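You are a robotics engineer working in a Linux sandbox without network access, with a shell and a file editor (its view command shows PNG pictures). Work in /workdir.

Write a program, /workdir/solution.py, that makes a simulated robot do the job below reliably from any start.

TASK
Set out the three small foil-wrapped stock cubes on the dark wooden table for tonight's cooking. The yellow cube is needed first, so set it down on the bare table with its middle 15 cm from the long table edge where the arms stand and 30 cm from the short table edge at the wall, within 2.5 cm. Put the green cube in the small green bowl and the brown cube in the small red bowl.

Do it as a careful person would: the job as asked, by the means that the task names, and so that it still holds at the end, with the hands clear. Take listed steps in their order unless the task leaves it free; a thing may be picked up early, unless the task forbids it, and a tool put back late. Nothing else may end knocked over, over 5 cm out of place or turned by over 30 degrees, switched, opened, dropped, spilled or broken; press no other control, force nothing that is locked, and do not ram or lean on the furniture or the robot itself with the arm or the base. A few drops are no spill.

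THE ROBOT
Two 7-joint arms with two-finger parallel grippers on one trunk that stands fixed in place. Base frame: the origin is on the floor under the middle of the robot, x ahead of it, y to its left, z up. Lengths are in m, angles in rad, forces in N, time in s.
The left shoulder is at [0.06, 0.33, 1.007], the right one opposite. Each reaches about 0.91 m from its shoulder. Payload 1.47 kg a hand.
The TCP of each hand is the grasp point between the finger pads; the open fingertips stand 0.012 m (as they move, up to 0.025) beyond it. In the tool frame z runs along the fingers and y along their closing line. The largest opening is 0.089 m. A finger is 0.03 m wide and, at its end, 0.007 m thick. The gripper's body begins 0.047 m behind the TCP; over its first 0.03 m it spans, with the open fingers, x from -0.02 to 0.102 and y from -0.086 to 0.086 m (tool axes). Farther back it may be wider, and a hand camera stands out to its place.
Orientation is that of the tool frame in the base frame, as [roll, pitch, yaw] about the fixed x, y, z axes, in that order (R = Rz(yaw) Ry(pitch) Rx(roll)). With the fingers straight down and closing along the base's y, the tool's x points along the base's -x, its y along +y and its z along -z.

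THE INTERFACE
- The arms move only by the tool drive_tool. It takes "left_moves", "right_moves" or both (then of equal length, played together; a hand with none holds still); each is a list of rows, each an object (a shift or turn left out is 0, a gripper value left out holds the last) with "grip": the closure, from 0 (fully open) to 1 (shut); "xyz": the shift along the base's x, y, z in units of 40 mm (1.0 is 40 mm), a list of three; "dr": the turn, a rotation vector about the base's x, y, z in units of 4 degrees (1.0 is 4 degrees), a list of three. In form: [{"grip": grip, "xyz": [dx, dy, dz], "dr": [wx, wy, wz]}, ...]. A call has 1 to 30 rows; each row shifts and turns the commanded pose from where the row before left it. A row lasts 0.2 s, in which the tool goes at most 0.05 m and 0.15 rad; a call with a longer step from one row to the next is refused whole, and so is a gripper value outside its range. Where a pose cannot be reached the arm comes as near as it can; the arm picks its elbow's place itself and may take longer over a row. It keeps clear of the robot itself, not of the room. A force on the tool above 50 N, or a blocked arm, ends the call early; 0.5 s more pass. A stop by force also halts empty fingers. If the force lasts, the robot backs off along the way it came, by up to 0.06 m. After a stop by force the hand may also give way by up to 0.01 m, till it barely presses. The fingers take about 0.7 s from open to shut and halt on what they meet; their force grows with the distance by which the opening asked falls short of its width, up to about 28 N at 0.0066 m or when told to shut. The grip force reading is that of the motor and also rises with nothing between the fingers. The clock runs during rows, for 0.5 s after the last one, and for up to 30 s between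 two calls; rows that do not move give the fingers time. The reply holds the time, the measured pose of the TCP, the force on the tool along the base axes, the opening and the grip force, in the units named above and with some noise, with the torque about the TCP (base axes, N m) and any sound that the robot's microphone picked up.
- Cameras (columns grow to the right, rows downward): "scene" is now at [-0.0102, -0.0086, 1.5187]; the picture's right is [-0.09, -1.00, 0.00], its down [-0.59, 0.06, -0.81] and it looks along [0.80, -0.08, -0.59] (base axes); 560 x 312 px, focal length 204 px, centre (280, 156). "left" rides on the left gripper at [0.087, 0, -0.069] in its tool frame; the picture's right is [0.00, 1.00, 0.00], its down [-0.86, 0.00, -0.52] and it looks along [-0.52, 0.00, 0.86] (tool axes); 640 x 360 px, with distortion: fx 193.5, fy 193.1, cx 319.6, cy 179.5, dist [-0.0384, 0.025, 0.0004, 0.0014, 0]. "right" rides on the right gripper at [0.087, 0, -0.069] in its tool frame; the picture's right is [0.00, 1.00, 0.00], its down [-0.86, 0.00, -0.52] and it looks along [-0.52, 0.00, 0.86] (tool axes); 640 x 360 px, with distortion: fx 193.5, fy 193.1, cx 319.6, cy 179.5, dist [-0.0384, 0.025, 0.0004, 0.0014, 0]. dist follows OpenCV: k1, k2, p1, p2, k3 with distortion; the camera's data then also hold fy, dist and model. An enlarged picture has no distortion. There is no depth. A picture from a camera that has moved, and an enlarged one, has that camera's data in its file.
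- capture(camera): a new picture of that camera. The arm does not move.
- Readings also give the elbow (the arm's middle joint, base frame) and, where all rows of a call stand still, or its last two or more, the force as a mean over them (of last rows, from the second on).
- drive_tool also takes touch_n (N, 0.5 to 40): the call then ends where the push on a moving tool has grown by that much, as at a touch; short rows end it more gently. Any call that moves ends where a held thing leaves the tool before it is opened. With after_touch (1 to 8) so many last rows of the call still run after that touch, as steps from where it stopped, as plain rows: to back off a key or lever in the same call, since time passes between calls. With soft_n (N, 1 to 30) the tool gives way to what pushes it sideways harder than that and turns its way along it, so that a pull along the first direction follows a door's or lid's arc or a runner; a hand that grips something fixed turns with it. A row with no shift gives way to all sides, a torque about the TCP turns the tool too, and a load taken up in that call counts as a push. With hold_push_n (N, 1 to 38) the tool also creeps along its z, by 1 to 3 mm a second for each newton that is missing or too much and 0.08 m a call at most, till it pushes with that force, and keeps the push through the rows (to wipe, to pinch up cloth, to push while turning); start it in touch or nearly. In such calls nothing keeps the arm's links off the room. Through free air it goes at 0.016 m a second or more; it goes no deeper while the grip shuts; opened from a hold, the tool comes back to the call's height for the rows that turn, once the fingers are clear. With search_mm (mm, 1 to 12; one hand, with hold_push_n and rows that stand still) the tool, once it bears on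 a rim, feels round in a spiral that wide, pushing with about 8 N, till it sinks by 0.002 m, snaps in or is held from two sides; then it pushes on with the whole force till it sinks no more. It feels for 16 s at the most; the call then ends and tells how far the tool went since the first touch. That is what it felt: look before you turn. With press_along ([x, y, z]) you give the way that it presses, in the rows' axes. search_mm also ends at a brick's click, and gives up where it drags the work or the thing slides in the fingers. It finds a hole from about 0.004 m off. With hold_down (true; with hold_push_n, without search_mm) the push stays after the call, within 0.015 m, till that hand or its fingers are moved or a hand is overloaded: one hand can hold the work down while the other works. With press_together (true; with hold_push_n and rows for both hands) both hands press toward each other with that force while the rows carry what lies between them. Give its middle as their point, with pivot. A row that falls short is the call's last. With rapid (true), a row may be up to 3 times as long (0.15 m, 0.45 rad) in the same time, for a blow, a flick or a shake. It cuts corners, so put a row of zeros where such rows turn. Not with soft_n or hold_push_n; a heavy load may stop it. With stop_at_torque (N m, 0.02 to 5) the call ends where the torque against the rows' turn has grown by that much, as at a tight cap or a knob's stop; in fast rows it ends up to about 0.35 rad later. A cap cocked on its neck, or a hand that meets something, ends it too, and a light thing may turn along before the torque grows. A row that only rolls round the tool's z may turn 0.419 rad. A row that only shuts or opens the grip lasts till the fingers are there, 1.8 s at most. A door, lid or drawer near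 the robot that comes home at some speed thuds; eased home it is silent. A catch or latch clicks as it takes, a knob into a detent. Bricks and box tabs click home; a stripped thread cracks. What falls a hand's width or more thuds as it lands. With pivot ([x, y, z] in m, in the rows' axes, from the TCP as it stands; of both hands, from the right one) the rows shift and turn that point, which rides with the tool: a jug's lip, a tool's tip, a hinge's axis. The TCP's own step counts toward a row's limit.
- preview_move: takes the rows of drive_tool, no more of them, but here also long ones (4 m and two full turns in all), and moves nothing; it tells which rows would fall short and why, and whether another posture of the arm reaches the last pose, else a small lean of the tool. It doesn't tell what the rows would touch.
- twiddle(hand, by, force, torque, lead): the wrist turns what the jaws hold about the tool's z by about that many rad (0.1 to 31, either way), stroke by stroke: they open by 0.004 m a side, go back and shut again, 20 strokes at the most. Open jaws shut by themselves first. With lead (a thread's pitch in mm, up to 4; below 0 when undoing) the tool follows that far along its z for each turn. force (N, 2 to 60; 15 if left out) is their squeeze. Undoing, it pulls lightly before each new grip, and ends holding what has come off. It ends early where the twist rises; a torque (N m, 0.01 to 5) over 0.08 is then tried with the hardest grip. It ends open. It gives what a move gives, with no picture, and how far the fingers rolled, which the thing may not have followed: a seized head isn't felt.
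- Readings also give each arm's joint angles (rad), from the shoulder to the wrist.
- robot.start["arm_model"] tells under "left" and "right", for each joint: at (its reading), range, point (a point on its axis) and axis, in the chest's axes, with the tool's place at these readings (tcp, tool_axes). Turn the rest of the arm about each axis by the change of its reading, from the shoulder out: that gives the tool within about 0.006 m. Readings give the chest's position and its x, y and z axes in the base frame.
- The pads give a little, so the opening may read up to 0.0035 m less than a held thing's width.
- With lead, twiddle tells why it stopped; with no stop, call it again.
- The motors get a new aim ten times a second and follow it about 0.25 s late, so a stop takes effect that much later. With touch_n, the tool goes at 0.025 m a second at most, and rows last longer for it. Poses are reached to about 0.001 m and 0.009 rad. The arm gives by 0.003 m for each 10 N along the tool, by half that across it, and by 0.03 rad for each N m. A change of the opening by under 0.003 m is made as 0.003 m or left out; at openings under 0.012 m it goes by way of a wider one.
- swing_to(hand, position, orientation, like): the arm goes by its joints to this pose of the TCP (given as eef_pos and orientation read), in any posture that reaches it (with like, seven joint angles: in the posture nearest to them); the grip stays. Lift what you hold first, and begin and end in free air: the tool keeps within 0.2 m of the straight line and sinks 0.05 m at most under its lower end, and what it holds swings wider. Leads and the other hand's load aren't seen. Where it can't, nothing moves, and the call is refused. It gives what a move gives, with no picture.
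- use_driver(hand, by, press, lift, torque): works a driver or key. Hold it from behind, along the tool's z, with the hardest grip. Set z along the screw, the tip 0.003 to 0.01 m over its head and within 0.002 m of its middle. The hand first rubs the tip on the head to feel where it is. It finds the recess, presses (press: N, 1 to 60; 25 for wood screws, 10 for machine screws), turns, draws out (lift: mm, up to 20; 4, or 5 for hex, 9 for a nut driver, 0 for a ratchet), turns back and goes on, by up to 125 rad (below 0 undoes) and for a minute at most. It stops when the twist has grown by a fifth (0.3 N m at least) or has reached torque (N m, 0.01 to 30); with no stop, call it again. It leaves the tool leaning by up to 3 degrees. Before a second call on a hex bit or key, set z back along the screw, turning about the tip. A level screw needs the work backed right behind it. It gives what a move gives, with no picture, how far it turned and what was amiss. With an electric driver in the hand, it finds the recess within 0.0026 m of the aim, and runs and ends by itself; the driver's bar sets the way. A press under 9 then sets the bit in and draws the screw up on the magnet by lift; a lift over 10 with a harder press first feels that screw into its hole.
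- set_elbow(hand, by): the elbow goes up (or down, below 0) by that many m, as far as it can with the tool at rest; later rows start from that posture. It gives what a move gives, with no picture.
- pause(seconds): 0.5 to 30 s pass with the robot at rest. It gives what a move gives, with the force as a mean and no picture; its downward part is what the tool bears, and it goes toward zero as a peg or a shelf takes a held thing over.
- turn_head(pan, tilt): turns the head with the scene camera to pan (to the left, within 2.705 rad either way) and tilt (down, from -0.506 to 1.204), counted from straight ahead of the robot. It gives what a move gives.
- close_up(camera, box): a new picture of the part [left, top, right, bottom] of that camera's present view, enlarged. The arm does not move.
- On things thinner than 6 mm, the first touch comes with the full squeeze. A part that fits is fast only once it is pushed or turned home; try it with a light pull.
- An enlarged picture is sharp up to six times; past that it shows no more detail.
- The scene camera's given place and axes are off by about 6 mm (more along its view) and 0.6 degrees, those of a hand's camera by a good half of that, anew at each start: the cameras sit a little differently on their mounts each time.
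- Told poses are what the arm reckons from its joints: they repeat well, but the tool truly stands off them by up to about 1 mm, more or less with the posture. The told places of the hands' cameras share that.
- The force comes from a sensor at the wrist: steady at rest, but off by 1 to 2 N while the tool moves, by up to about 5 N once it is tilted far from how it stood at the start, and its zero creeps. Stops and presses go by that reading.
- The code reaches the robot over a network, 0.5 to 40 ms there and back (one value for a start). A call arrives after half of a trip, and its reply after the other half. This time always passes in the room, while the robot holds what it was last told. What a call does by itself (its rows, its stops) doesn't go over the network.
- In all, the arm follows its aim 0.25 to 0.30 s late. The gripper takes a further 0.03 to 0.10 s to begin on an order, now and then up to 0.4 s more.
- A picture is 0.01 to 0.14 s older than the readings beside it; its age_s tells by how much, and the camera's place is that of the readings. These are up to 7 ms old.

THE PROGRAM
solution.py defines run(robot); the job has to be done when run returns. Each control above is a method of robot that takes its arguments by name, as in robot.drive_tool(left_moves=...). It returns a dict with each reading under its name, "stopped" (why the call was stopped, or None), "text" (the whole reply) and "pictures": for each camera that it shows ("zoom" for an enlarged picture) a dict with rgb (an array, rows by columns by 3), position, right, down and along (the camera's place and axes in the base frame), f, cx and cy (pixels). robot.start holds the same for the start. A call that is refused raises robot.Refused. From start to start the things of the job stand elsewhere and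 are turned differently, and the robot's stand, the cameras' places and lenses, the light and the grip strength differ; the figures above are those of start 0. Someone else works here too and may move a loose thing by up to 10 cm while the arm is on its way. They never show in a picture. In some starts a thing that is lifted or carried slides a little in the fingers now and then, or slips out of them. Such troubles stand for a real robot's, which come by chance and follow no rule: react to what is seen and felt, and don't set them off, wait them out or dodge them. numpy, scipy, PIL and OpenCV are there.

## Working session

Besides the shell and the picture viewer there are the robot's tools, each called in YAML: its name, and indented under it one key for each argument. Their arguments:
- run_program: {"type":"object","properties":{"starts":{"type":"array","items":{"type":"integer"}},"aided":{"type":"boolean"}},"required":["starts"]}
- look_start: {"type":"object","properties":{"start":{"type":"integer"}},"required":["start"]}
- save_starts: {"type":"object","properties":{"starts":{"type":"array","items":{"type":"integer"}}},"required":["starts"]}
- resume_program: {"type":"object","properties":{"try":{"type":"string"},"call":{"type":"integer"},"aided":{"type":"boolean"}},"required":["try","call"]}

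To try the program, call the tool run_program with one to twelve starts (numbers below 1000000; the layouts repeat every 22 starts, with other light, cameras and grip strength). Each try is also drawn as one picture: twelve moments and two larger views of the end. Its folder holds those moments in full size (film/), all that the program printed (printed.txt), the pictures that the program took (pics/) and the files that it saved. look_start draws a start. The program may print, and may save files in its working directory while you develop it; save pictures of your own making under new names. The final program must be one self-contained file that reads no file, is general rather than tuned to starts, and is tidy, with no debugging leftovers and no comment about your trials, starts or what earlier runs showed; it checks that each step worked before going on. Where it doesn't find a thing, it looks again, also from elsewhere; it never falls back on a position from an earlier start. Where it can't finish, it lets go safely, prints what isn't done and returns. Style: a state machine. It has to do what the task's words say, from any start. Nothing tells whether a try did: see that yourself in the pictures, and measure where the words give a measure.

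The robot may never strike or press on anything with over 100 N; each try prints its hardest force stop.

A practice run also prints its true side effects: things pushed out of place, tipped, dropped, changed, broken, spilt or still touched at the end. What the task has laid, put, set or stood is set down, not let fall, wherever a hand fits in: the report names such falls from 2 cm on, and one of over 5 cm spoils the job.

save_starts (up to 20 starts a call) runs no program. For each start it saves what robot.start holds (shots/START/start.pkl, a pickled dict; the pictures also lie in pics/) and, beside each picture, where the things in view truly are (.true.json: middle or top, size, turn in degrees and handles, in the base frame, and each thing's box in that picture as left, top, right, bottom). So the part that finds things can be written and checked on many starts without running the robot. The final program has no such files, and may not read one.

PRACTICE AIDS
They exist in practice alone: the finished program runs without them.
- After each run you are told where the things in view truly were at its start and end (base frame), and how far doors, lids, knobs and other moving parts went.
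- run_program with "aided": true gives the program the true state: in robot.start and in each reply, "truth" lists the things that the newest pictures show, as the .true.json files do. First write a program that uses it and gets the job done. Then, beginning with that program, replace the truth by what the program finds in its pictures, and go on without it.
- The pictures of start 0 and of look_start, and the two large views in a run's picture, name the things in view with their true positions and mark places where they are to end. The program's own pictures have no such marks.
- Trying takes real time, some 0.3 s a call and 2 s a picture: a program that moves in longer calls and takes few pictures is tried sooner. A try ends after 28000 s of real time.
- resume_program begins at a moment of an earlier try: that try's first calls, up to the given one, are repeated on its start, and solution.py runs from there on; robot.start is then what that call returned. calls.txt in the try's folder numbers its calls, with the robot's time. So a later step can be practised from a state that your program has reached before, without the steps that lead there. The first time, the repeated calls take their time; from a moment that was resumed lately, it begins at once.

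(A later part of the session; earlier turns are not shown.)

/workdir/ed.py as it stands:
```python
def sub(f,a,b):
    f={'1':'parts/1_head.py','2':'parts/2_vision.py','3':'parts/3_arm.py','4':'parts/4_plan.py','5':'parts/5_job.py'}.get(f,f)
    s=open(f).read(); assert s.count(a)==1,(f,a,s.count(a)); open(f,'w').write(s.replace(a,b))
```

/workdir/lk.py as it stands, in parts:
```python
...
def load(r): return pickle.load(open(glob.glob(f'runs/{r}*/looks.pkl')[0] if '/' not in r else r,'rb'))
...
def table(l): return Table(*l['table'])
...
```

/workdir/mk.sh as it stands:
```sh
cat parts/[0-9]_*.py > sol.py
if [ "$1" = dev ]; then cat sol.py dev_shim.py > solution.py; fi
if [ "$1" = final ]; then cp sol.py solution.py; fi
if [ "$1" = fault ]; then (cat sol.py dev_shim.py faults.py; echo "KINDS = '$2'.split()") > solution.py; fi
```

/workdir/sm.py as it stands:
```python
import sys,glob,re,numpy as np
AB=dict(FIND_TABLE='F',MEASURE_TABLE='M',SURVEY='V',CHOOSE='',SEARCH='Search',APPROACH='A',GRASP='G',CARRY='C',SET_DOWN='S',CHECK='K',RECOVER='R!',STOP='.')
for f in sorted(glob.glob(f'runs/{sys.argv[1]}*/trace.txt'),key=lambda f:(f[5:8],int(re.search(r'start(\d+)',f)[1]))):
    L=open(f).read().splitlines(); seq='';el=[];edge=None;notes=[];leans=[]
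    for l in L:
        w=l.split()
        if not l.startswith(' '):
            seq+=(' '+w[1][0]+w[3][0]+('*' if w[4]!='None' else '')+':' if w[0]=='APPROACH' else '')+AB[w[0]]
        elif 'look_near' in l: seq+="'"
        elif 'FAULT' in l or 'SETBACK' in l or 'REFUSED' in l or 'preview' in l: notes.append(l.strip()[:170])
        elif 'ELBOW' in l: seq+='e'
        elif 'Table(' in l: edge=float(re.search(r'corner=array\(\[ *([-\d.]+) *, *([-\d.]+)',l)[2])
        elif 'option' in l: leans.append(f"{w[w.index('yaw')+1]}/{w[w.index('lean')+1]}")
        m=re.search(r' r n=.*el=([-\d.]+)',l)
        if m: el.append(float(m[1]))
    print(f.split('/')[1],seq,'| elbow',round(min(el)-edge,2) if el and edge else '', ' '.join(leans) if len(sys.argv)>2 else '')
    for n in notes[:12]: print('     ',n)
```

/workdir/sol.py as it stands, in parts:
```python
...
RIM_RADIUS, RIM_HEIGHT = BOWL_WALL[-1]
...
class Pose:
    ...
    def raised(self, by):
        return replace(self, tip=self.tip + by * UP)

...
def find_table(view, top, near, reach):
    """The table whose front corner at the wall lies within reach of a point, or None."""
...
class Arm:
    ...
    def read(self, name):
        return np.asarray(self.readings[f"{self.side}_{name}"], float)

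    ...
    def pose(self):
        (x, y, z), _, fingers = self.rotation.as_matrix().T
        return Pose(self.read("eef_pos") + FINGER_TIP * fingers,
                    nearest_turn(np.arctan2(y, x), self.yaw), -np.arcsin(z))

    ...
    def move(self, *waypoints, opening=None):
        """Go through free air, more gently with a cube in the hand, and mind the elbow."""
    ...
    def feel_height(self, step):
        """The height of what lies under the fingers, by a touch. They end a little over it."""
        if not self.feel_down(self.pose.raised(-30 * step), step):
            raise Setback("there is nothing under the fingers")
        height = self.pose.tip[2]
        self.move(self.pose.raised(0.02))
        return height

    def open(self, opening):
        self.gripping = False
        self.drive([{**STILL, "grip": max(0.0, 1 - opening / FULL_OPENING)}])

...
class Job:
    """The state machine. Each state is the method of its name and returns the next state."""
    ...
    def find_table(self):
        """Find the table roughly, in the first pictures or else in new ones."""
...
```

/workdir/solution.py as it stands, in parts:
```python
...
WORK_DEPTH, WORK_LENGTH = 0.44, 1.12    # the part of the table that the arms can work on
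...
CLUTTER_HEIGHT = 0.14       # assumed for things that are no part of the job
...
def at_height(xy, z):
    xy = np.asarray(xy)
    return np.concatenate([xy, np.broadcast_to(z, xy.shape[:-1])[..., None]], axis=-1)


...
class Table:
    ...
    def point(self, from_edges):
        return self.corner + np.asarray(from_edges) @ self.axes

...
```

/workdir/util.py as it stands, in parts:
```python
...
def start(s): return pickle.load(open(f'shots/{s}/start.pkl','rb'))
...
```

run_program:
  starts: [0,2,19,21]
  aided: true

```text
start 0: the program ran to its end; ended at 204 s after 161 calls; force stops 0; side effects: none; picture: runs/020_start0/film.png
truly, at the start (base frame, m): chicken stock cube middle [0.499, -0.077, 0.917], turned 94.0 degrees; edge of the table top [0.59, -0.25, 0.91], turned 180.0 degrees; vegetable stock cube middle [0.517, -0.262, 0.917], turned -17.0 degrees; bowl top [0.629, -0.009, 0.916], turned -83.0 degrees; beef stock cube middle [0.468, 0.032, 0.917], turned -34.0 degrees; bowl top [0.53, 0.21, 0.916], turned -125.0 degrees; prep bowl middle [0.53, 0.21, 0.931], turned -125.0 degrees; prep bowl middle [0.629, -0.009, 0.931], turned -83.0 degrees
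truly, at the end (base frame, m): chicken stock cube middle [0.601, -0.245, 0.917], turned -30.0 degrees; edge of the table top [0.59, -0.25, 0.91], turned 180.0 degrees; vegetable stock cube middle [0.627, -0.014, 0.923], turned 30.0 degrees; bowl top [0.629, -0.009, 0.916], turned -83.0 degrees; beef stock cube middle [0.525, 0.208, 0.923], turned 16.0 degrees; bowl top [0.528, 0.21, 0.916], turned -125.0 degrees; prep bowl middle [0.528, 0.21, 0.931], turned -125.0 degrees; orange half middle [0.85, -0.463, 0.932], turned -180.0 degrees; orange half middle [0.85, -0.398, 0.932], turned -180.0 degrees; fruit plate middle [0.85, -0.43, 0.918], turned -154.0 degrees; dark roast coffee pod middle [0.74, 0.46, 0.932], turned 180.0 degrees; sponge middle [0.77, -0.1, 0.926]
FAULTS {'y': 'far', 'g': 'far', 'b': 'far'}
MEASURE_TABLE: FAULT table
MEASURE_TABLE: FAULT table
Done: the yellow cube is on its spot.
Done: the green cube is in the green bowl.
Done: the brown cube is in the red bowl.

start 2: the program ran to its end; ended at 227 s after 174 calls; force stops 0; side effects: none; picture: runs/020_start2/film.png
truly, at the start (base frame, m): chicken stock cube middle [0.464, 0.128, 0.917], turned 71.0 degrees; edge of the table top [0.59, -0.15, 0.91], turned 180.0 degrees; vegetable stock cube middle [0.478, -0.081, 0.917], turned -105.0 degrees; bowl top [0.624, -0.017, 0.916], turned -88.0 degrees; beef stock cube middle [0.583, 0.186, 0.917], turned -74.0 degrees; bowl top [0.573, 0.392, 0.916], turned -21.0 degrees; prep bowl middle [0.624, -0.017, 0.931], turned -88.0 degrees; prep bowl middle [0.573, 0.392, 0.931], turned -21.0 degrees
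truly, at the end (base frame, m): chicken stock cube middle [0.608, -0.15, 0.917], turned -13.0 degrees; edge of the table top [0.59, -0.15, 0.91], turned 180.0 degrees; vegetable stock cube middle [0.625, -0.022, 0.923], turned -148.0 degrees; bowl top [0.624, -0.019, 0.916], turned -87.0 degrees; beef stock cube middle [0.576, 0.383, 0.923], turned -117.0 degrees; bowl top [0.575, 0.387, 0.916], turned -17.0 degrees; prep bowl middle [0.575, 0.387, 0.931], turned -17.0 degrees; orange half middle [0.85, -0.363, 0.932], turned -180.0 degrees; orange half middle [0.85, -0.298, 0.932], turned -180.0 degrees; fruit plate middle [0.85, -0.33, 0.918], turned -154.0 degrees; prep bowl middle [0.624, -0.019, 0.931], turned -87.0 degrees; sponge middle [0.77, 0.0, 0.926]
FAULTS {'y': 'far', 'g': 'far', 'b': 'far'}
MEASURE_TABLE: FAULT table
Done: the yellow cube is on its spot.
Done: the green cube is in the green bowl.
Done: the brown cube is in the red bowl.

start 19: the program ran to its end; ended at 202 s after 156 calls; force stops 0; side effects: none; picture: runs/020_start19/film.png
truly, at the start (base frame, m): chicken stock cube middle [0.564, -0.095, 0.917], turned 80.0 degrees; edge of the table top [0.64, -0.25, 0.91], turned 180.0 degrees; vegetable stock cube middle [0.52, -0.184, 0.917], turned 122.0 degrees; bowl top [0.669, -0.104, 0.916], turned -4.0 degrees; beef stock cube middle [0.561, 0.006, 0.917], turned -75.0 degrees; bowl top [0.739, 0.058, 0.916], turned -80.0 degrees; ceiling light switch rocker middle [0.34, -0.661, 1.243], turned to 7.0 degrees (shut -7.0, open 7.0)
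truly, at the end (base frame, m): chicken stock cube middle [0.652, -0.251, 0.917], turned 165.0 degrees; edge of the table top [0.64, -0.25, 0.91], turned 180.0 degrees; vegetable stock cube middle [0.664, -0.103, 0.923], turned -16.0 degrees; bowl top [0.667, -0.103, 0.916], turned -5.0 degrees; beef stock cube middle [0.56, 0.013, 0.917], turned -76.0 degrees; bowl top [0.739, 0.058, 0.916], turned -80.0 degrees; orange half middle [0.9, -0.463, 0.932], turned -180.0 degrees; orange half middle [0.9, -0.398, 0.932], turned -180.0 degrees; fruit plate middle [0.9, -0.43, 0.918], turned -154.0 degrees; prep bowl middle [0.667, -0.103, 0.931], turned -5.0 degrees
truly, parts that move: ceiling light switch rocker turns from -7 (shut) to 7 (open) degrees: 7 at the start, 7 to 7 on the way, 7 at the end
FAULTS {'y': 'far', 'g': 'far', 'b': 'quit'}
MEASURE_TABLE: FAULT table
MEASURE_TABLE: FAULT table
MEASURE_TABLE: FAULT table
CARRY: FAULT quit
Done: the yellow cube is on its spot.
Done: the green cube is in the green bowl.
NOT DONE: the brown cube is not known to be in the red bowl: too much went wrong.

start 21: the program ran to its end; ended at 222 s after 175 calls; force stops 0; side effects: none; picture: runs/020_start21/film.png
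truly, at the start (base frame, m): chicken stock cube middle [0.501, 0.068, 0.917], turned -20.0 degrees; edge of the table top [0.59, -0.15, 0.91], turned 180.0 degrees; vegetable stock cube middle [0.494, -0.002, 0.917], turned -75.0 degrees; bowl top [0.629, 0.117, 0.916], turned 38.0 degrees; beef stock cube middle [0.575, 0.207, 0.917], turned -174.0 degrees; bowl top [0.621, 0.344, 0.916], turned 175.0 degrees; prep bowl middle [0.621, 0.344, 0.931], turned 175.0 degrees; prep bowl middle [0.629, 0.117, 0.931], turned 38.0 degrees
truly, at the end (base frame, m): chicken stock cube middle [0.603, -0.141, 0.917], turned -104.0 degrees; edge of the table top [0.59, -0.15, 0.91], turned 180.0 degrees; vegetable stock cube middle [0.632, 0.111, 0.923], turned -60.0 degrees; bowl top [0.63, 0.115, 0.916], turned 38.0 degrees; beef stock cube middle [0.629, 0.342, 0.923], turned 152.0 degrees; bowl top [0.624, 0.344, 0.916], turned 177.0 degrees; prep bowl middle [0.624, 0.344, 0.931], turned 177.0 degrees; orange half middle [0.85, -0.363, 0.932], turned -180.0 degrees; orange half middle [0.85, -0.298, 0.932], turned -180.0 degrees; fruit plate middle [0.85, -0.33, 0.918], turned -154.0 degrees; sponge middle [0.77, 0.0, 0.926]
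FAULTS {'y': 'far', 'g': 'far', 'b': 'far'}
MEASURE_TABLE: FAULT table
Done: the yellow cube is on its spot.
Done: the green cube is in the green bowl.
Done: the brown cube is in the red bowl.
```

```bash
cd /workdir && python3 sm.py 020 | grep -v '^  '; python3 sm.py 019 | grep -v '^  '; grep -A12 '^MEASURE_TABLE' runs/020_start21/trace.txt | cut -c1-130 | tail -13; grep -h -B6 'ELBOW' runs/020*/trace.txt | cut -c1-120 | head -24
```

```text
020_start0 FR!FR!FMV yl*:A'GC'SK' yl:A'GC'SK' gl*:A'GC'SK' gl:A'GC'SK' br*:A'GC'SK' br:A'GC'SK'V. | elbow 0.08 
020_start2 FR!FMV yl*:A'GC'SK' yl:A'GC'SK' gl*:A'GC'SK' gl:A'GC'SK' br*:A'GC'SK' br*:A'GC'SK' bl:A'GC'SK'V. | elbow 0.11 
020_start19 FR!FR!FR!FMV yl*:A'GC'SK' yl*:A'GC'SK' yr:A'GC'SK' gl*:A'GC'SK' gl:A'GC'SK' bl:A'G. | elbow 0.08 
020_start21 FR!FMV yl*:A'GC'SK' yl:A'GC'SK' gl*:A'GC'SK' gl:A'GC'SK' br*:A'GC'SK' br*:A'GC'SK' bl:A'GC'SK'V. | elbow 0.1 
019_start12 FMV yr:A'GCR!V yr:A'GC'SK' gl:A'GCR!V gl:A'GC'SK' bl:A'GCR!VSearch''''''' bl:A'GC'SK'V. | elbow 0.14 
019_start16 FMV yr:A'GCR!V yr:A'GC'SK' gr:A'GCR!V gr:A'GC'SK' bl:A'GCR!V bl:A'GC'SK'V. | elbow 0.14 
019_start18 FMV yr:A'GCR!V yr:A'GC'SK' gr:A'GCR!V gr:A'GC'SK' bl:A'GCR!V bl:A'GC'SK'V. | elbow 0.15 
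019_start20 FMV yr:A'GCR!V yr:A'GC'SK' gr:A'GCR!V gr:A'GC'SK' bl:A'GCR!V bl:A'GC'SK'V. | elbow 0.15 
MEASURE_TABLE None right None
  #8 t=8.0 l n=10 g=[]  [0.36, 0.4212, 1.1848] [-180.    0. -126.] w=0.0196 F=[-0.1, 0.2, 0.0] el=0.49  
  #9 t=11.3 r n=14 g=[0.78]  [0.4988, -0.2552, 1.0553] [180.  -0. 110.] w=0.0196 F=[0.2, 0.1, 0.2] el=-0.34  
  #10 t=17.3 r n=30 g=[] T [0.4995, -0.2551, 0.9352] [180.  -0. 110.] w=0.02 F=[-0.2, -0.2, 1.1] el=-0.33 stopped in row 27 (right
  #11 t=18.2 r n=2 g=[]  [0.4992, -0.2552, 0.9556] [-180.    0.  110.] w=0.0196 F=[0.2, 0.1, 0.2] el=-0.33  
  #12 t=19.4 r n=3 g=[]  [0.5593, -0.2851, 0.9549] [-180.    0.  110.] w=0.0196 F=[-0.5, 0.0, -0.2] el=-0.31  
  #13 t=22.5 r n=30 g=[] T [0.5595, -0.2844, 0.9351] [-180.    0.  110.] w=0.0196 F=[0.0, -0.2, 0.7] el=-0.31 stopped in row 13 (r
  #14 t=23.4 r n=2 g=[]  [0.5586, -0.2843, 0.955] [180.   0. 110.] w=0.0196 F=[0.1, 0.0, 0.0] el=-0.31  
  #15 t=25.2 r n=6 g=[]  [0.5145, -0.2837, 1.0693] [180.  15.  95.] w=0.0196 F=[0.1, -1.0, 0.6] el=-0.33  
  #16 capture {'camera': 'right'}
    Table(top=np.float64(0.9101001613393243), corner=array([ 0.45360182, -0.44129008]), turn=np.float64(0.00526579251994308))
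SURVEY None right None
  #17 t=26.8 r n=5 g=[]  [0.5133, -0.3411, 1.0452] [-180.   -0.   95.] w=0.0196 F=[0.1, 0.0, -0.2] el=-0.34  
```

```bash
cd /workdir && cat > t5.py <<'E'
from lk import *
import multiprocessing as mp
def one(f):
    class R: start=pickle.load(open(f,'rb'))
    j=Job(R); j.find_table(); t=j.world.table
    return [t.top-0.91,(t.corner[0]+0.025)%0.05-0.025,(t.corner[1]+0.025)%0.05-0.025,np.degrees(t.turn),*t.corner,R.start['right_eef_pos'][2],R.start['left_eef_pos'][2]]
if __name__=='__main__':
    A=np.array(mp.Pool(2).map(one,sorted(glob.glob('shots/*/start.pkl')))); print(len(A)); print(np.percentile(A,[0,5,50,95,100],axis=0))
E
python3 t5.py; grep -h -m1 ' T \[' runs/01[45]*/trace.txt runs/020*/trace.txt | grep -o 'row [0-9]*' | tr '\n' ' '
```

```text
40
[[ 0.005 -0.025 -0.025 -2.67   0.419 -0.543  1.164  1.163]
 [ 0.005 -0.023 -0.024 -0.575  0.421 -0.538  1.174  1.171]
 [ 0.015 -0.015  0.012  0.006  0.434 -0.486  1.206  1.211]
 [ 0.035  0.023  0.023  0.543  0.483 -0.424  1.252  1.266]
 [ 0.035  0.024  0.024  0.744  0.488 -0.418  1.265  1.271]]
row 20 row 20 row 21 row 19 row 28 row 24 row 19 row 21 row 21 row 26 row 20 row 21 row 20 row 22 row 22 row 22 row 22 row 22 row 19 row 26 row 24 row 22 row 23 row 27 
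```

```bash
cd /workdir && python3 - <<'E'
from ed import sub
sub('5','arm.feel_height(step=0.005)','arm.feel_height(step=0.0065)')
sub('5','''        arm.open(arm.opening + 0.007)
        arm.move(arm.pose.raised(0.03))''','''        arm.open(arm.opening + 0.007)
        arm.move(arm.pose.raised(RIM_HEIGHT))''')
E
sh mk.sh; awk 'length>100{print FILENAME": "FNR": "$0}' sol.py; python3 -m pyflakes sol.py 2>&1 | head; python3 - <<'E'
import re
s=open('/workdir/sol.py').read()
for n in sorted(set(re.findall(r'\b[A-Z][A-Z_]{2,}\b',s))|set(re.findall(r'def (\w+)',s))):
    if len(re.findall(r'\b'+n+r'\b',s))<2: print('once:',n)
E
wc -l sol.py; sed -n '/def search(self)/,/def grasp(self)/p' sol.py
```

```text
sol.py: 1011:             tip = at_height(world.table.point((depth, along)), world.table.top + CLUTTER_HEIGHT + 0.02)
python3.13: No module named pyflakes
once: BORDER_CONSTANT
once: INTER_LINEAR
once: MORPH_OPEN
once: NOT
once: ZXY
once: approach
once: carry
once: check
once: choose
once: measure_table
once: recover
once: search
once: set_down
once: stop
1210 sol.py
    def search(self):
        """Look for the cube or its bowl with the hand cameras, all along the table."""
        world = self.world
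        for along, depth in product(np.arange(0.14, WORK_LENGTH, 0.15), (0.11, 0.22)):
            tip = at_height(world.table.point((depth, along)), world.table.top + CLUTTER_HEIGHT + 0.02)
            arm = min(self.arms.values(), key=lambda arm: norm(tip - arm.shoulder))
            pose = arm.pose_at(tip, arm.heading(tip) - SIDES[arm.side] * 2.7, np.radians(15))
            if arm.slack(pose) > 0:
                self.take_arm(arm)
                arm.move(*world.route(arm.pose, pose), opening=LOOK_OPENING)
                world.look_near(arm.view(), tip[:2], wanted=self.missing(), within=0.15)
                if not self.missing():
                    return State.CHOOSE
        return self.give_up(f"the {self.missing()[0]} is nowhere to be seen")

    def approach(self):
        """Hover over the cube and look, till it is seen right under the hand."""
        world, arm = self.world, self.arm
        self.take_arm(arm)
        grasp = self.first_in_reach(world.grasps(arm, self.name))
        for _ in range(4):
            hover = grasp.hover
            arm.move(*world.route(arm.pose, hover), opening=LOOK_OPENING)
            if self.name not in world.look_near(arm.view(), hover.tip[:2], wanted=[self.name]):
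                world.failed_poses.append(grasp.pose)
                world.empty_places.append(world.things[self.name].xy)
                raise Setback(f"the {self.name} is not to be seen where it was")
            if self.stopover is None and world.is_set_out(self.name):
                return State.CHOOSE
            self.option = grasp = self.first_in_reach(world.grasps(arm, self.name))
            if norm(grasp.pose.tip[:2] - hover.tip[:2]) < 0.025 and hover.turn_to(grasp.pose) < 0.4:
                return State.GRASP
        raise Setback(f"the {self.name} can't be pinned down")

    def grasp(self):
```

```bash
cd /workdir && python3 - <<'E'
from ed import sub
sub('5','''        world = self.world
        for along, depth in product(np.arange(0.14, WORK_LENGTH, 0.15), (0.11, 0.22)):
            tip = at_height(world.table.point((depth, along)), world.table.top + CLUTTER_HEIGHT + 0.02)
''','''        world = self.world
        height = world.table.top + CLUTTER_HEIGHT + 0.02
        for along, depth in product(np.arange(0.14, WORK_LENGTH, 0.15), (0.11, 0.22)):
            tip = at_height(world.table.point((depth, along)), height)
''')
sub('1','''    name: str
    xy''','''    name: str | None
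    xy''')
E
sh mk.sh final; awk 'length>100' solution.py; python3 -c "import solution"; grep -n -i -e 'open(' -e pickle -e truth -e 'start [0-9]' -e trial solution.py; cp solution.py final_v1.py
```

```text
271:        trials = best + offsets * steps
272:        scores = score(trials)
273:        best, steps = trials[np.argmax(scores)], steps / 2
388:        trials = cells[index] + offsets
389:        xy, score = climb(match, trials[np.argmax(match(trials))], (0.001, 0.001), rounds=2)
432:    trials = grid(x + shifts, y + shifts, np.radians(np.arange(0, 180, 12))).reshape(-1, 3)
433:    starts = trials[np.argsort(-match(trials, slack=0.0022))[:4]]
623:    def open(self, opening):
1113:            arm.open(0.035)
1176:        arm.open(arm.opening + 0.007)
```

run_program:
  starts: [1001,2003,3005,4007,5009,6011,7013,8015,9017,10019,11021,12023]

```text
start 1001: the program ran to its end; ended at 110 s after 81 calls; force stops 0; side effects: none; picture: runs/021_start1001/film.png
truly, at the start (base frame, m): chicken stock cube middle [0.564, -0.084, 0.917], turned 17.0 degrees; edge of the table top [0.59, -0.25, 0.91], turned 180.0 degrees; vegetable stock cube middle [0.522, -0.219, 0.917], turned 171.0 degrees; bowl top [0.66, -0.07, 0.916], turned 180.0 degrees; beef stock cube middle [0.573, 0.064, 0.917], turned 52.0 degrees; bowl top [0.51, 0.224, 0.916], turned -179.0 degrees; prep bowl middle [0.51, 0.224, 0.931], turned -179.0 degrees; prep bowl middle [0.66, -0.07, 0.931], turned 180.0 degrees
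truly, at the end (base frame, m): chicken stock cube middle [0.601, -0.252, 0.917], turned 15.0 degrees; edge of the table top [0.59, -0.25, 0.91], turned 180.0 degrees; vegetable stock cube middle [0.659, -0.074, 0.923], turned 61.0 degrees; bowl top [0.66, -0.071, 0.916], turned -180.0 degrees; beef stock cube middle [0.506, 0.219, 0.923], turned 46.0 degrees; bowl top [0.509, 0.221, 0.916], turned -179.0 degrees; prep bowl middle [0.509, 0.221, 0.931], turned -179.0 degrees; orange half middle [0.85, -0.463, 0.932], turned -180.0 degrees; orange half middle [0.85, -0.398, 0.932], turned -180.0 degrees; fruit plate middle [0.85, -0.43, 0.918], turned -154.0 degrees; prep bowl middle [0.66, -0.071, 0.931], turned -180.0 degrees; dark roast coffee pod middle [0.74, 0.46, 0.932], turned 180.0 degrees; twine drawer middle [0.614, -0.592, 1.455], slid to 0.0 (shut 0.0, open 0.098)
truly, parts that move: twine drawer slides from 0 (shut) to 98 (open) mm: 0 at the start, 0 to 0 on the way, 0 at the end
Done: the yellow cube is on its spot.
Done: the green cube is in the green bowl.
Done: the brown cube is in the red bowl.

start 2003: the program ran to its end; ended at 105 s after 80 calls; force stops 0; side effects: none; picture: runs/021_start2003/film.png
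truly, at the start (base frame, m): chicken stock cube middle [0.489, -0.046, 0.917], turned -1.0 degrees; edge of the table top [0.59, -0.25, 0.91], turned 180.0 degrees; vegetable stock cube middle [0.49, -0.126, 0.917], turned 159.0 degrees; bowl top [0.653, -0.102, 0.916], turned 124.0 degrees; beef stock cube middle [0.622, 0.024, 0.917], turned 171.0 degrees; bowl top [0.614, 0.257, 0.916], turned -121.0 degrees; prep bowl middle [0.614, 0.257, 0.931], turned -121.0 degrees
truly, at the end (base frame, m): chicken stock cube middle [0.603, -0.246, 0.917], turned 0.0 degrees; edge of the table top [0.59, -0.25, 0.91], turned 180.0 degrees; bowl top [0.651, -0.103, 0.916], turned 125.0 degrees; beef stock cube middle [0.611, 0.252, 0.923], turned -163.0 degrees; bowl top [0.613, 0.255, 0.916], turned -118.0 degrees; orange half middle [0.85, -0.463, 0.932], turned -180.0 degrees; orange half middle [0.85, -0.398, 0.932], turned -180.0 degrees; fruit plate middle [0.85, -0.43, 0.918], turned -154.0 degrees; prep bowl middle [0.613, 0.255, 0.931], turned -118.0 degrees; prep bowl middle [0.651, -0.103, 0.931], turned 125.0 degrees; dark roast coffee pod middle [0.74, 0.46, 0.932], turned 180.0 degrees; sponge middle [0.77, -0.1, 0.926]
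truly, parts that move: ceiling light switch rocker turns from -7 (shut) to 7 (open) degrees: 7 at the start, 7 to 7 on the way, 7 at the end
Done: the yellow cube is on its spot.
Done: the green cube is in the green bowl.
Done: the brown cube is in the red bowl.

start 3005: the program ran to its end; ended at 113 s after 80 calls; force stops 0; side effects: none; picture: runs/021_start3005/film.png
truly, at the start (base frame, m): chicken stock cube middle [0.496, 0.066, 0.917], turned -173.0 degrees; edge of the table top [0.59, -0.2, 0.91], turned 180.0 degrees; vegetable stock cube middle [0.568, 0.051, 0.917], turned -102.0 degrees; bowl top [0.609, -0.055, 0.916], turned -39.0 degrees; beef stock cube middle [0.577, 0.257, 0.917], turned 120.0 degrees; bowl top [0.582, 0.138, 0.916], turned -17.0 degrees; prep bowl middle [0.582, 0.138, 0.931], turned -17.0 degrees; prep bowl middle [0.609, -0.055, 0.931], turned -39.0 degrees
truly, at the end (base frame, m): chicken stock cube middle [0.597, -0.2, 0.917], turned -165.0 degrees; edge of the table top [0.59, -0.2, 0.91], turned 180.0 degrees; vegetable stock cube middle [0.611, -0.048, 0.923], turned -105.0 degrees; bowl top [0.61, -0.053, 0.916], turned -37.0 degrees; beef stock cube middle [0.586, 0.134, 0.923], turned 121.0 degrees; bowl top [0.583, 0.137, 0.916], turned -16.0 degrees; orange half middle [0.85, -0.413, 0.932], turned -180.0 degrees; orange half middle [0.85, -0.348, 0.932], turned -180.0 degrees; fruit plate middle [0.85, -0.38, 0.918], turned -154.0 degrees; prep bowl middle [0.61, -0.053, 0.931], turned -37.0 degrees; prep bowl middle [0.583, 0.137, 0.931], turned -16.0 degrees; dark roast coffee pod middle [0.74, 0.51, 0.932], turned 180.0 degrees
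Done: the yellow cube is on its spot.
Done: the green cube is in the green bowl.
Done: the brown cube is in the red bowl.

start 4007: the program ran to its end; ended at 108 s after 80 calls; force stops 0; side effects: none; picture: runs/021_start4007/film.png
truly, at the start (base frame, m): chicken stock cube middle [0.538, -0.056, 0.917], turned 93.0 degrees; edge of the table top [0.59, -0.25, 0.91], turned 180.0 degrees; vegetable stock cube middle [0.468, -0.14, 0.917], turned 165.0 degrees; bowl top [0.629, -0.144, 0.916], turned -80.0 degrees; beef stock cube middle [0.558, 0.051, 0.917], turned 94.0 degrees; bowl top [0.539, 0.191, 0.916], turned -142.0 degrees; prep bowl middle [0.539, 0.191, 0.931], turned -142.0 degrees; prep bowl middle [0.629, -0.144, 0.931], turned -80.0 degrees
truly, at the end (base frame, m): chicken stock cube middle [0.6, -0.248, 0.917], turned 90.0 degrees; edge of the table top [0.59, -0.25, 0.91], turned 180.0 degrees; vegetable stock cube middle [0.623, -0.147, 0.923], turned 167.0 degrees; bowl top [0.626, -0.146, 0.916], turned -78.0 degrees; beef stock cube middle [0.541, 0.186, 0.923], turned 91.0 degrees; bowl top [0.54, 0.19, 0.916], turned -141.0 degrees; prep bowl middle [0.626, -0.146, 0.931], turned -78.0 degrees; orange half middle [0.85, -0.463, 0.932], turned -180.0 degrees; orange half middle [0.85, -0.398, 0.932], turned -180.0 degrees; prep bowl middle [0.54, 0.19, 0.931], turned -141.0 degrees; fruit plate middle [0.85, -0.43, 0.918], turned -154.0 degrees; dark roast coffee pod middle [0.74, 0.46, 0.932], turned 180.0 degrees; sponge middle [0.77, -0.1, 0.926]
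Done: the yellow cube is on its spot.
Done: the green cube is in the green bowl.
Done: the brown cube is in the red bowl.

start 5009: the program ran to its end; ended at 108 s after 81 calls; force stops 0; side effects: none; picture: runs/021_start5009/film.png
truly, at the start (base frame, m): chicken stock cube middle [0.471, 0.009, 0.917], turned -138.0 degrees; edge of the table top [0.59, -0.25, 0.91], turned 180.0 degrees; vegetable stock cube middle [0.494, -0.155, 0.917], turned -173.0 degrees; bowl top [0.581, -0.153, 0.916], turned 65.0 degrees; beef stock cube middle [0.541, 0.052, 0.917], turned -113.0 degrees; bowl top [0.496, 0.16, 0.916], turned -166.0 degrees; prep bowl middle [0.496, 0.16, 0.931], turned -166.0 degrees; prep bowl middle [0.581, -0.153, 0.931], turned 65.0 degrees
truly, at the end (base frame, m): chicken stock cube middle [0.601, -0.25, 0.917], turned -136.0 degrees; edge of the table top [0.59, -0.25, 0.91], turned 180.0 degrees; vegetable stock cube middle [0.587, -0.151, 0.923], turned 180.0 degrees; bowl top [0.583, -0.151, 0.916], turned 68.0 degrees; beef stock cube middle [0.493, 0.156, 0.923], turned -106.0 degrees; bowl top [0.495, 0.16, 0.916], turned -167.0 degrees; prep bowl middle [0.583, -0.151, 0.931], turned 68.0 degrees; orange half middle [0.85, -0.463, 0.932], turned -180.0 degrees; orange half middle [0.85, -0.398, 0.932], turned -180.0 degrees; fruit plate middle [0.85, -0.43, 0.918], turned -154.0 degrees; prep bowl middle [0.495, 0.16, 0.931], turned -167.0 degrees; dark roast coffee pod middle [0.74, 0.46, 0.932], turned 180.0 degrees
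truly, parts that move: ceiling light switch rocker turns from -7 (shut) to 7 (open) degrees: 7 at the start, 7 to 7 on the way, 7 at the end
Done: the yellow cube is on its spot.
Done: the green cube is in the green bowl.
Done: the brown cube is in the red bowl.

start 6011: the program ran to its end; ended at 114 s after 82 calls; force stops 0; side effects: none; picture: runs/021_start6011/film.png
truly, at the start (base frame, m): chicken stock cube middle [0.605, 0.06, 0.917], turned -49.0 degrees; edge of the table top [0.59, -0.15, 0.91], turned 180.0 degrees; vegetable stock cube middle [0.573, -0.052, 0.917], turned -5.0 degrees; bowl top [0.662, -0.057, 0.916], turned -72.0 degrees; beef stock cube middle [0.601, 0.222, 0.917], turned -93.0 degrees; bowl top [0.501, 0.315, 0.916], turned -6.0 degrees; prep bowl middle [0.501, 0.315, 0.931], turned -6.0 degrees
truly, at the end (base frame, m): chicken stock cube middle [0.596, -0.153, 0.917], turned -106.0 degrees; edge of the table top [0.59, -0.15, 0.91], turned 180.0 degrees; vegetable stock cube middle [0.661, -0.064, 0.923], turned 1.0 degrees; bowl top [0.661, -0.059, 0.916], turned -72.0 degrees; beef stock cube middle [0.499, 0.309, 0.923], turned -91.0 degrees; bowl top [0.5, 0.313, 0.916], turned -8.0 degrees; prep bowl middle [0.5, 0.313, 0.931], turned -8.0 degrees; prep bowl middle [0.661, -0.059, 0.931], turned -72.0 degrees; orange half middle [0.85, -0.363, 0.932], turned -180.0 degrees; fruit plate middle [0.85, -0.33, 0.918], turned -154.0 degrees; orange half middle [0.85, -0.298, 0.932], turned -180.0 degrees
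Done: the yellow cube is on its spot.
Done: the green cube is in the green bowl.
Done: the brown cube is in the red bowl.

start 7013: the program ran to its end; ended at 116 s after 80 calls; force stops 0; side effects: none; picture: runs/021_start7013/film.png
truly, at the start (base frame, m): chicken stock cube middle [0.639, 0.125, 0.917], turned 122.0 degrees; edge of the table top [0.64, -0.2, 0.91], turned 180.0 degrees; vegetable stock cube middle [0.535, -0.039, 0.917], turned -56.0 degrees; bowl top [0.685, -0.08, 0.916], turned 113.0 degrees; beef stock cube middle [0.564, 0.184, 0.917], turned -116.0 degrees; bowl top [0.726, 0.069, 0.916], turned -81.0 degrees; prep bowl middle [0.685, -0.08, 0.931], turned 113.0 degrees
truly, at the end (base frame, m): chicken stock cube middle [0.648, -0.197, 0.917], turned 118.0 degrees; edge of the table top [0.64, -0.2, 0.91], turned 180.0 degrees; vegetable stock cube middle [0.684, -0.082, 0.923], turned -120.0 degrees; bowl top [0.685, -0.08, 0.916], turned 113.0 degrees; beef stock cube middle [0.722, 0.063, 0.923], turned -163.0 degrees; bowl top [0.726, 0.067, 0.916], turned -78.0 degrees; prep bowl middle [0.685, -0.08, 0.931], turned 113.0 degrees; orange half middle [0.9, -0.413, 0.932], turned -180.0 degrees; orange half middle [0.9, -0.348, 0.932], turned -180.0 degrees; fruit plate middle [0.9, -0.38, 0.918], turned -154.0 degrees; sponge middle [0.82, -0.05, 0.926]
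truly, parts that move: twine drawer slides from 0 (shut) to 98 (open) mm: 0 at the start, 0 to 0 on the way, 0 at the end
Done: the yellow cube is on its spot.
Done: the green cube is in the green bowl.
Done: the brown cube is in the red bowl.

start 8015: the program ran to its end; ended at 106 s after 80 calls; force stops 0; side effects: none; picture: runs/021_start8015/film.png
truly, at the start (base frame, m): chicken stock cube middle [0.58, -0.004, 0.917], turned 158.0 degrees; edge of the table top [0.59, -0.2, 0.91], turned -180.0 degrees; vegetable stock cube middle [0.533, -0.031, 0.917], turned 76.0 degrees; bowl top [0.639, -0.084, 0.916], turned -4.0 degrees; beef stock cube middle [0.511, 0.148, 0.917], turned -86.0 degrees; bowl top [0.495, 0.237, 0.916], turned 101.0 degrees; prep bowl middle [0.495, 0.237, 0.931], turned 101.0 degrees; prep bowl middle [0.639, -0.084, 0.931], turned -4.0 degrees
truly, at the end (base frame, m): chicken stock cube middle [0.598, -0.197, 0.917], turned 165.0 degrees; edge of the table top [0.59, -0.2, 0.91], turned -180.0 degrees; vegetable stock cube middle [0.643, -0.08, 0.923], turned 73.0 degrees; bowl top [0.641, -0.082, 0.916], turned -5.0 degrees; beef stock cube middle [0.497, 0.231, 0.923], turned -90.0 degrees; bowl top [0.497, 0.234, 0.916], turned 102.0 degrees; prep bowl middle [0.497, 0.234, 0.931], turned 102.0 degrees; prep bowl middle [0.641, -0.082, 0.931], turned -5.0 degrees; orange half middle [0.85, -0.413, 0.932], turned -180.0 degrees; orange half middle [0.85, -0.347, 0.932], turned -180.0 degrees; fruit plate middle [0.85, -0.38, 0.918], turned -154.0 degrees; dark roast coffee pod middle [0.74, 0.51, 0.932], turned 180.0 degrees; sponge middle [0.77, -0.05, 0.926]
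truly, parts that move: ceiling light switch rocker turns from -7 (shut) to 7 (open) degrees: 7 at the start, 7 to 7 on the way, 7 at the end
Done: the yellow cube is on its spot.
Done: the green cube is in the green bowl.
Done: the brown cube is in the red bowl.

start 9017: the program ran to its end; ended at 114 s after 84 calls; force stops 0; side effects: none; picture: runs/021_start9017/film.png
truly, at the start (base frame, m): chicken stock cube middle [0.564, -0.095, 0.917], turned 80.0 degrees; edge of the table top [0.64, -0.25, 0.91], turned -180.0 degrees; vegetable stock cube middle [0.52, -0.184, 0.917], turned 122.0 degrees; bowl top [0.669, -0.104, 0.916], turned -4.0 degrees; beef stock cube middle [0.561, 0.006, 0.917], turned -75.0 degrees; bowl top [0.739, 0.058, 0.916], turned -80.0 degrees; ceiling light switch rocker middle [0.34, -0.661, 1.243], turned to 7.0 degrees (shut -7.0, open 7.0); prep bowl middle [0.669, -0.104, 0.931], turned -4.0 degrees
truly, at the end (base frame, m): chicken stock cube middle [0.654, -0.25, 0.917], turned 75.0 degrees; edge of the table top [0.64, -0.25, 0.91], turned -180.0 degrees; vegetable stock cube middle [0.665, -0.097, 0.923], turned 149.0 degrees; bowl top [0.668, -0.101, 0.916], turned -4.0 degrees; beef stock cube middle [0.734, 0.057, 0.923], turned 180.0 degrees; bowl top [0.739, 0.058, 0.916], turned -80.0 degrees; orange half middle [0.9, -0.463, 0.932], turned -180.0 degrees; orange half middle [0.9, -0.397, 0.932], turned -180.0 degrees; fruit plate middle [0.9, -0.43, 0.918], turned -154.0 degrees; prep bowl middle [0.668, -0.101, 0.931], turned -4.0 degrees; sponge middle [0.82, -0.1, 0.926]
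truly, parts that move: ceiling light switch rocker turns from -7 (shut) to 7 (open) degrees: 7 at the start, 7 to 7 on the way, 7 at the end
Done: the yellow cube is on its spot.
Done: the green cube is in the green bowl.
Done: the brown cube is in the red bowl.

start 10019: the program ran to its end; ended at 116 s after 82 calls; force stops 0; side effects: none; picture: runs/021_start10019/film.png
truly, at the start (base frame, m): chicken stock cube middle [0.619, 0.008, 0.917], turned 68.0 degrees; edge of the table top [0.64, -0.2, 0.91], turned 180.0 degrees; vegetable stock cube middle [0.515, -0.158, 0.917], turned -128.0 degrees; bowl top [0.714, 0.017, 0.916], turned -73.0 degrees; beef stock cube middle [0.553, 0.055, 0.917], turned 140.0 degrees; bowl top [0.561, 0.261, 0.916], turned -92.0 degrees; prep bowl middle [0.561, 0.261, 0.931], turned -92.0 degrees
truly, at the end (base frame, m): chicken stock cube middle [0.65, -0.199, 0.917], turned 75.0 degrees; edge of the table top [0.64, -0.2, 0.91], turned 180.0 degrees; vegetable stock cube middle [0.711, 0.014, 0.923], turned 47.0 degrees; bowl top [0.714, 0.016, 0.916], turned -73.0 degrees; beef stock cube middle [0.562, 0.257, 0.923], turned 134.0 degrees; bowl top [0.561, 0.26, 0.916], turned -93.0 degrees; prep bowl middle [0.561, 0.26, 0.931], turned -93.0 degrees; orange half middle [0.9, -0.413, 0.932], turned -180.0 degrees; orange half middle [0.9, -0.348, 0.932], turned -180.0 degrees; fruit plate middle [0.9, -0.38, 0.918], turned -154.0 degrees; twine drawer middle [0.664, -0.542, 1.455], slid to 0.0 (shut 0.0, open 0.098)
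truly, parts that move: twine drawer slides from 0 (shut) to 98 (open) mm: 0 at the start, 0 to 0 on the way, 0 at the end
Done: the yellow cube is on its spot.
Done: the green cube is in the green bowl.
Done: the brown cube is in the red bowl.

start 11021: the program ran to its end; ended at 106 s after 80 calls; force stops 0; side effects: none; picture: runs/021_start11021/film.png
truly, at the start (base frame, m): chicken stock cube middle [0.501, 0.068, 0.917], turned -20.0 degrees; edge of the table top [0.59, -0.15, 0.91], turned 180.0 degrees; vegetable stock cube middle [0.494, -0.002, 0.917], turned -75.0 degrees; bowl top [0.629, 0.117, 0.916], turned 38.0 degrees; beef stock cube middle [0.575, 0.207, 0.917], turned -174.0 degrees; bowl top [0.621, 0.344, 0.916], turned 175.0 degrees; prep bowl middle [0.621, 0.344, 0.931], turned 175.0 degrees
truly, at the end (base frame, m): chicken stock cube middle [0.602, -0.149, 0.917], turned -15.0 degrees; edge of the table top [0.59, -0.15, 0.91], turned 180.0 degrees; vegetable stock cube middle [0.632, 0.113, 0.923], turned -74.0 degrees; bowl top [0.63, 0.117, 0.916], turned 39.0 degrees; beef stock cube middle [0.624, 0.345, 0.923], turned -180.0 degrees; bowl top [0.621, 0.344, 0.916], turned 175.0 degrees; prep bowl middle [0.621, 0.344, 0.931], turned 175.0 degrees; orange half middle [0.85, -0.363, 0.932], turned -180.0 degrees; orange half middle [0.85, -0.298, 0.932], turned -180.0 degrees; fruit plate middle [0.85, -0.33, 0.918], turned -154.0 degrees; twine drawer middle [0.614, -0.492, 1.455], slid to 0.0 (shut 0.0, open 0.098); sponge middle [0.77, 0.0, 0.926]
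truly, parts that move: twine drawer slides from 0 (shut) to 98 (open) mm: 0 at the start, 0 to 0 on the way, 0 at the end
Done: the yellow cube is on its spot.
Done: the green cube is in the green bowl.
Done: the brown cube is in the red bowl.

start 12023: the program ran to its end; ended at 110 s after 80 calls; force stops 0; side effects: none; picture: runs/021_start12023/film.png
truly, at the start (base frame, m): chicken stock cube middle [0.564, -0.084, 0.917], turned 17.0 degrees; edge of the table top [0.59, -0.25, 0.91], turned 180.0 degrees; vegetable stock cube middle [0.522, -0.219, 0.917], turned 171.0 degrees; bowl top [0.66, -0.07, 0.916], turned 180.0 degrees; beef stock cube middle [0.573, 0.064, 0.917], turned 52.0 degrees; bowl top [0.51, 0.224, 0.916], turned -179.0 degrees; prep bowl middle [0.51, 0.224, 0.931], turned -179.0 degrees; prep bowl middle [0.66, -0.07, 0.931], turned 180.0 degrees
truly, at the end (base frame, m): chicken stock cube middle [0.598, -0.251, 0.917], turned 15.0 degrees; edge of the table top [0.59, -0.25, 0.91], turned 180.0 degrees; vegetable stock cube middle [0.651, -0.069, 0.923], turned 164.0 degrees; bowl top [0.657, -0.07, 0.916], turned 179.0 degrees; beef stock cube middle [0.507, 0.22, 0.923], turned 45.0 degrees; bowl top [0.509, 0.223, 0.916], turned -179.0 degrees; prep bowl middle [0.509, 0.223, 0.931], turned -179.0 degrees; orange half middle [0.85, -0.463, 0.932], turned -180.0 degrees; orange half middle [0.85, -0.398, 0.932], turned -180.0 degrees; fruit plate middle [0.85, -0.43, 0.918], turned -154.0 degrees; prep bowl middle [0.657, -0.07, 0.931], turned 179.0 degrees; dark roast coffee pod middle [0.74, 0.46, 0.932], turned 180.0 degrees
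truly, parts that move: twine drawer slides from 0 (shut) to 98 (open) mm: 0 at the start, 0 to 0 on the way, 0 at the end
Done: the yellow cube is on its spot.
Done: the green cube is in the green bowl.
Done: the brown cube is in the red bowl.
```

```bash
cd /workdir; ls runs | tail -20; ls runs/021_start2003; cat runs/021_start2003/printed.txt; ls runs/021_start2003/pics | tail -30; cmp solution.py final_v1.py && echo same
```

```text
019_start12
019_start16
019_start18
019_start20
020_start0
020_start19
020_start2
020_start21
021_start1001
021_start10019
021_start11021
021_start12023
021_start2003
021_start3005
021_start4007
021_start5009
021_start6011
021_start7013
021_start8015
021_start9017
calls.txt
film
film.png
pics
printed.txt
solution.py
Done: the yellow cube is on its spot.
Done: the green cube is in the green bowl.
Done: the brown cube is in the red bowl.
015_scene.json
015_scene.png
016_zoom.json
016_zoom.png
017_zoom.json
017_zoom.png
021_right.json
021_right.png
030_right.json
030_right.png
041_right.json
041_right.png
045_right.json
045_right.png
054_right.json
054_right.png
065_right.json
065_right.png
070_left.json
070_left.png
080_left.json
080_left.png
091_left.json
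091_left.png
094_scene.json
094_scene.png
095_zoom.json
095_zoom.png
096_zoom.json
096_zoom.png
same
```

View /workdir/runs/021_start2003/film.png

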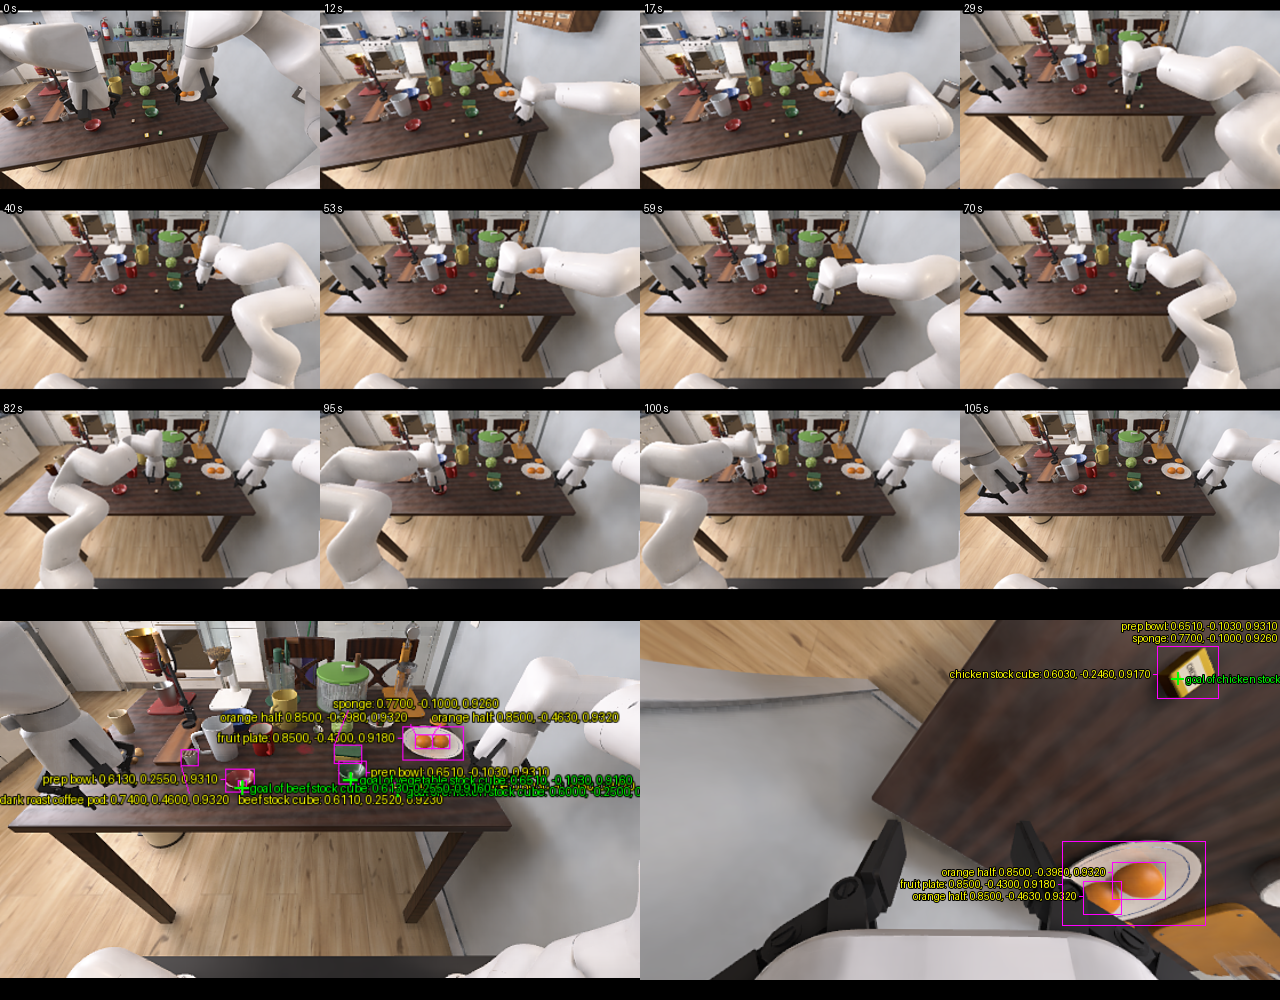

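```bash
cd /workdir; python3 -c "
from PIL import Image
ims=[Image.open('runs/021_start2003/pics/'+n).convert('RGB') for n in ['065_right.png','095_zoom.png','096_zoom.png']]
W=max(i.width for i in ims);H=sum(i.height for i in ims)
o=Image.new('RGB',(W,H));y=0
for i in ims:o.paste(i,(0,y));y+=i.height
o.save('chk2003.png');print(o.size)"
```

```text
(640, 984)
```

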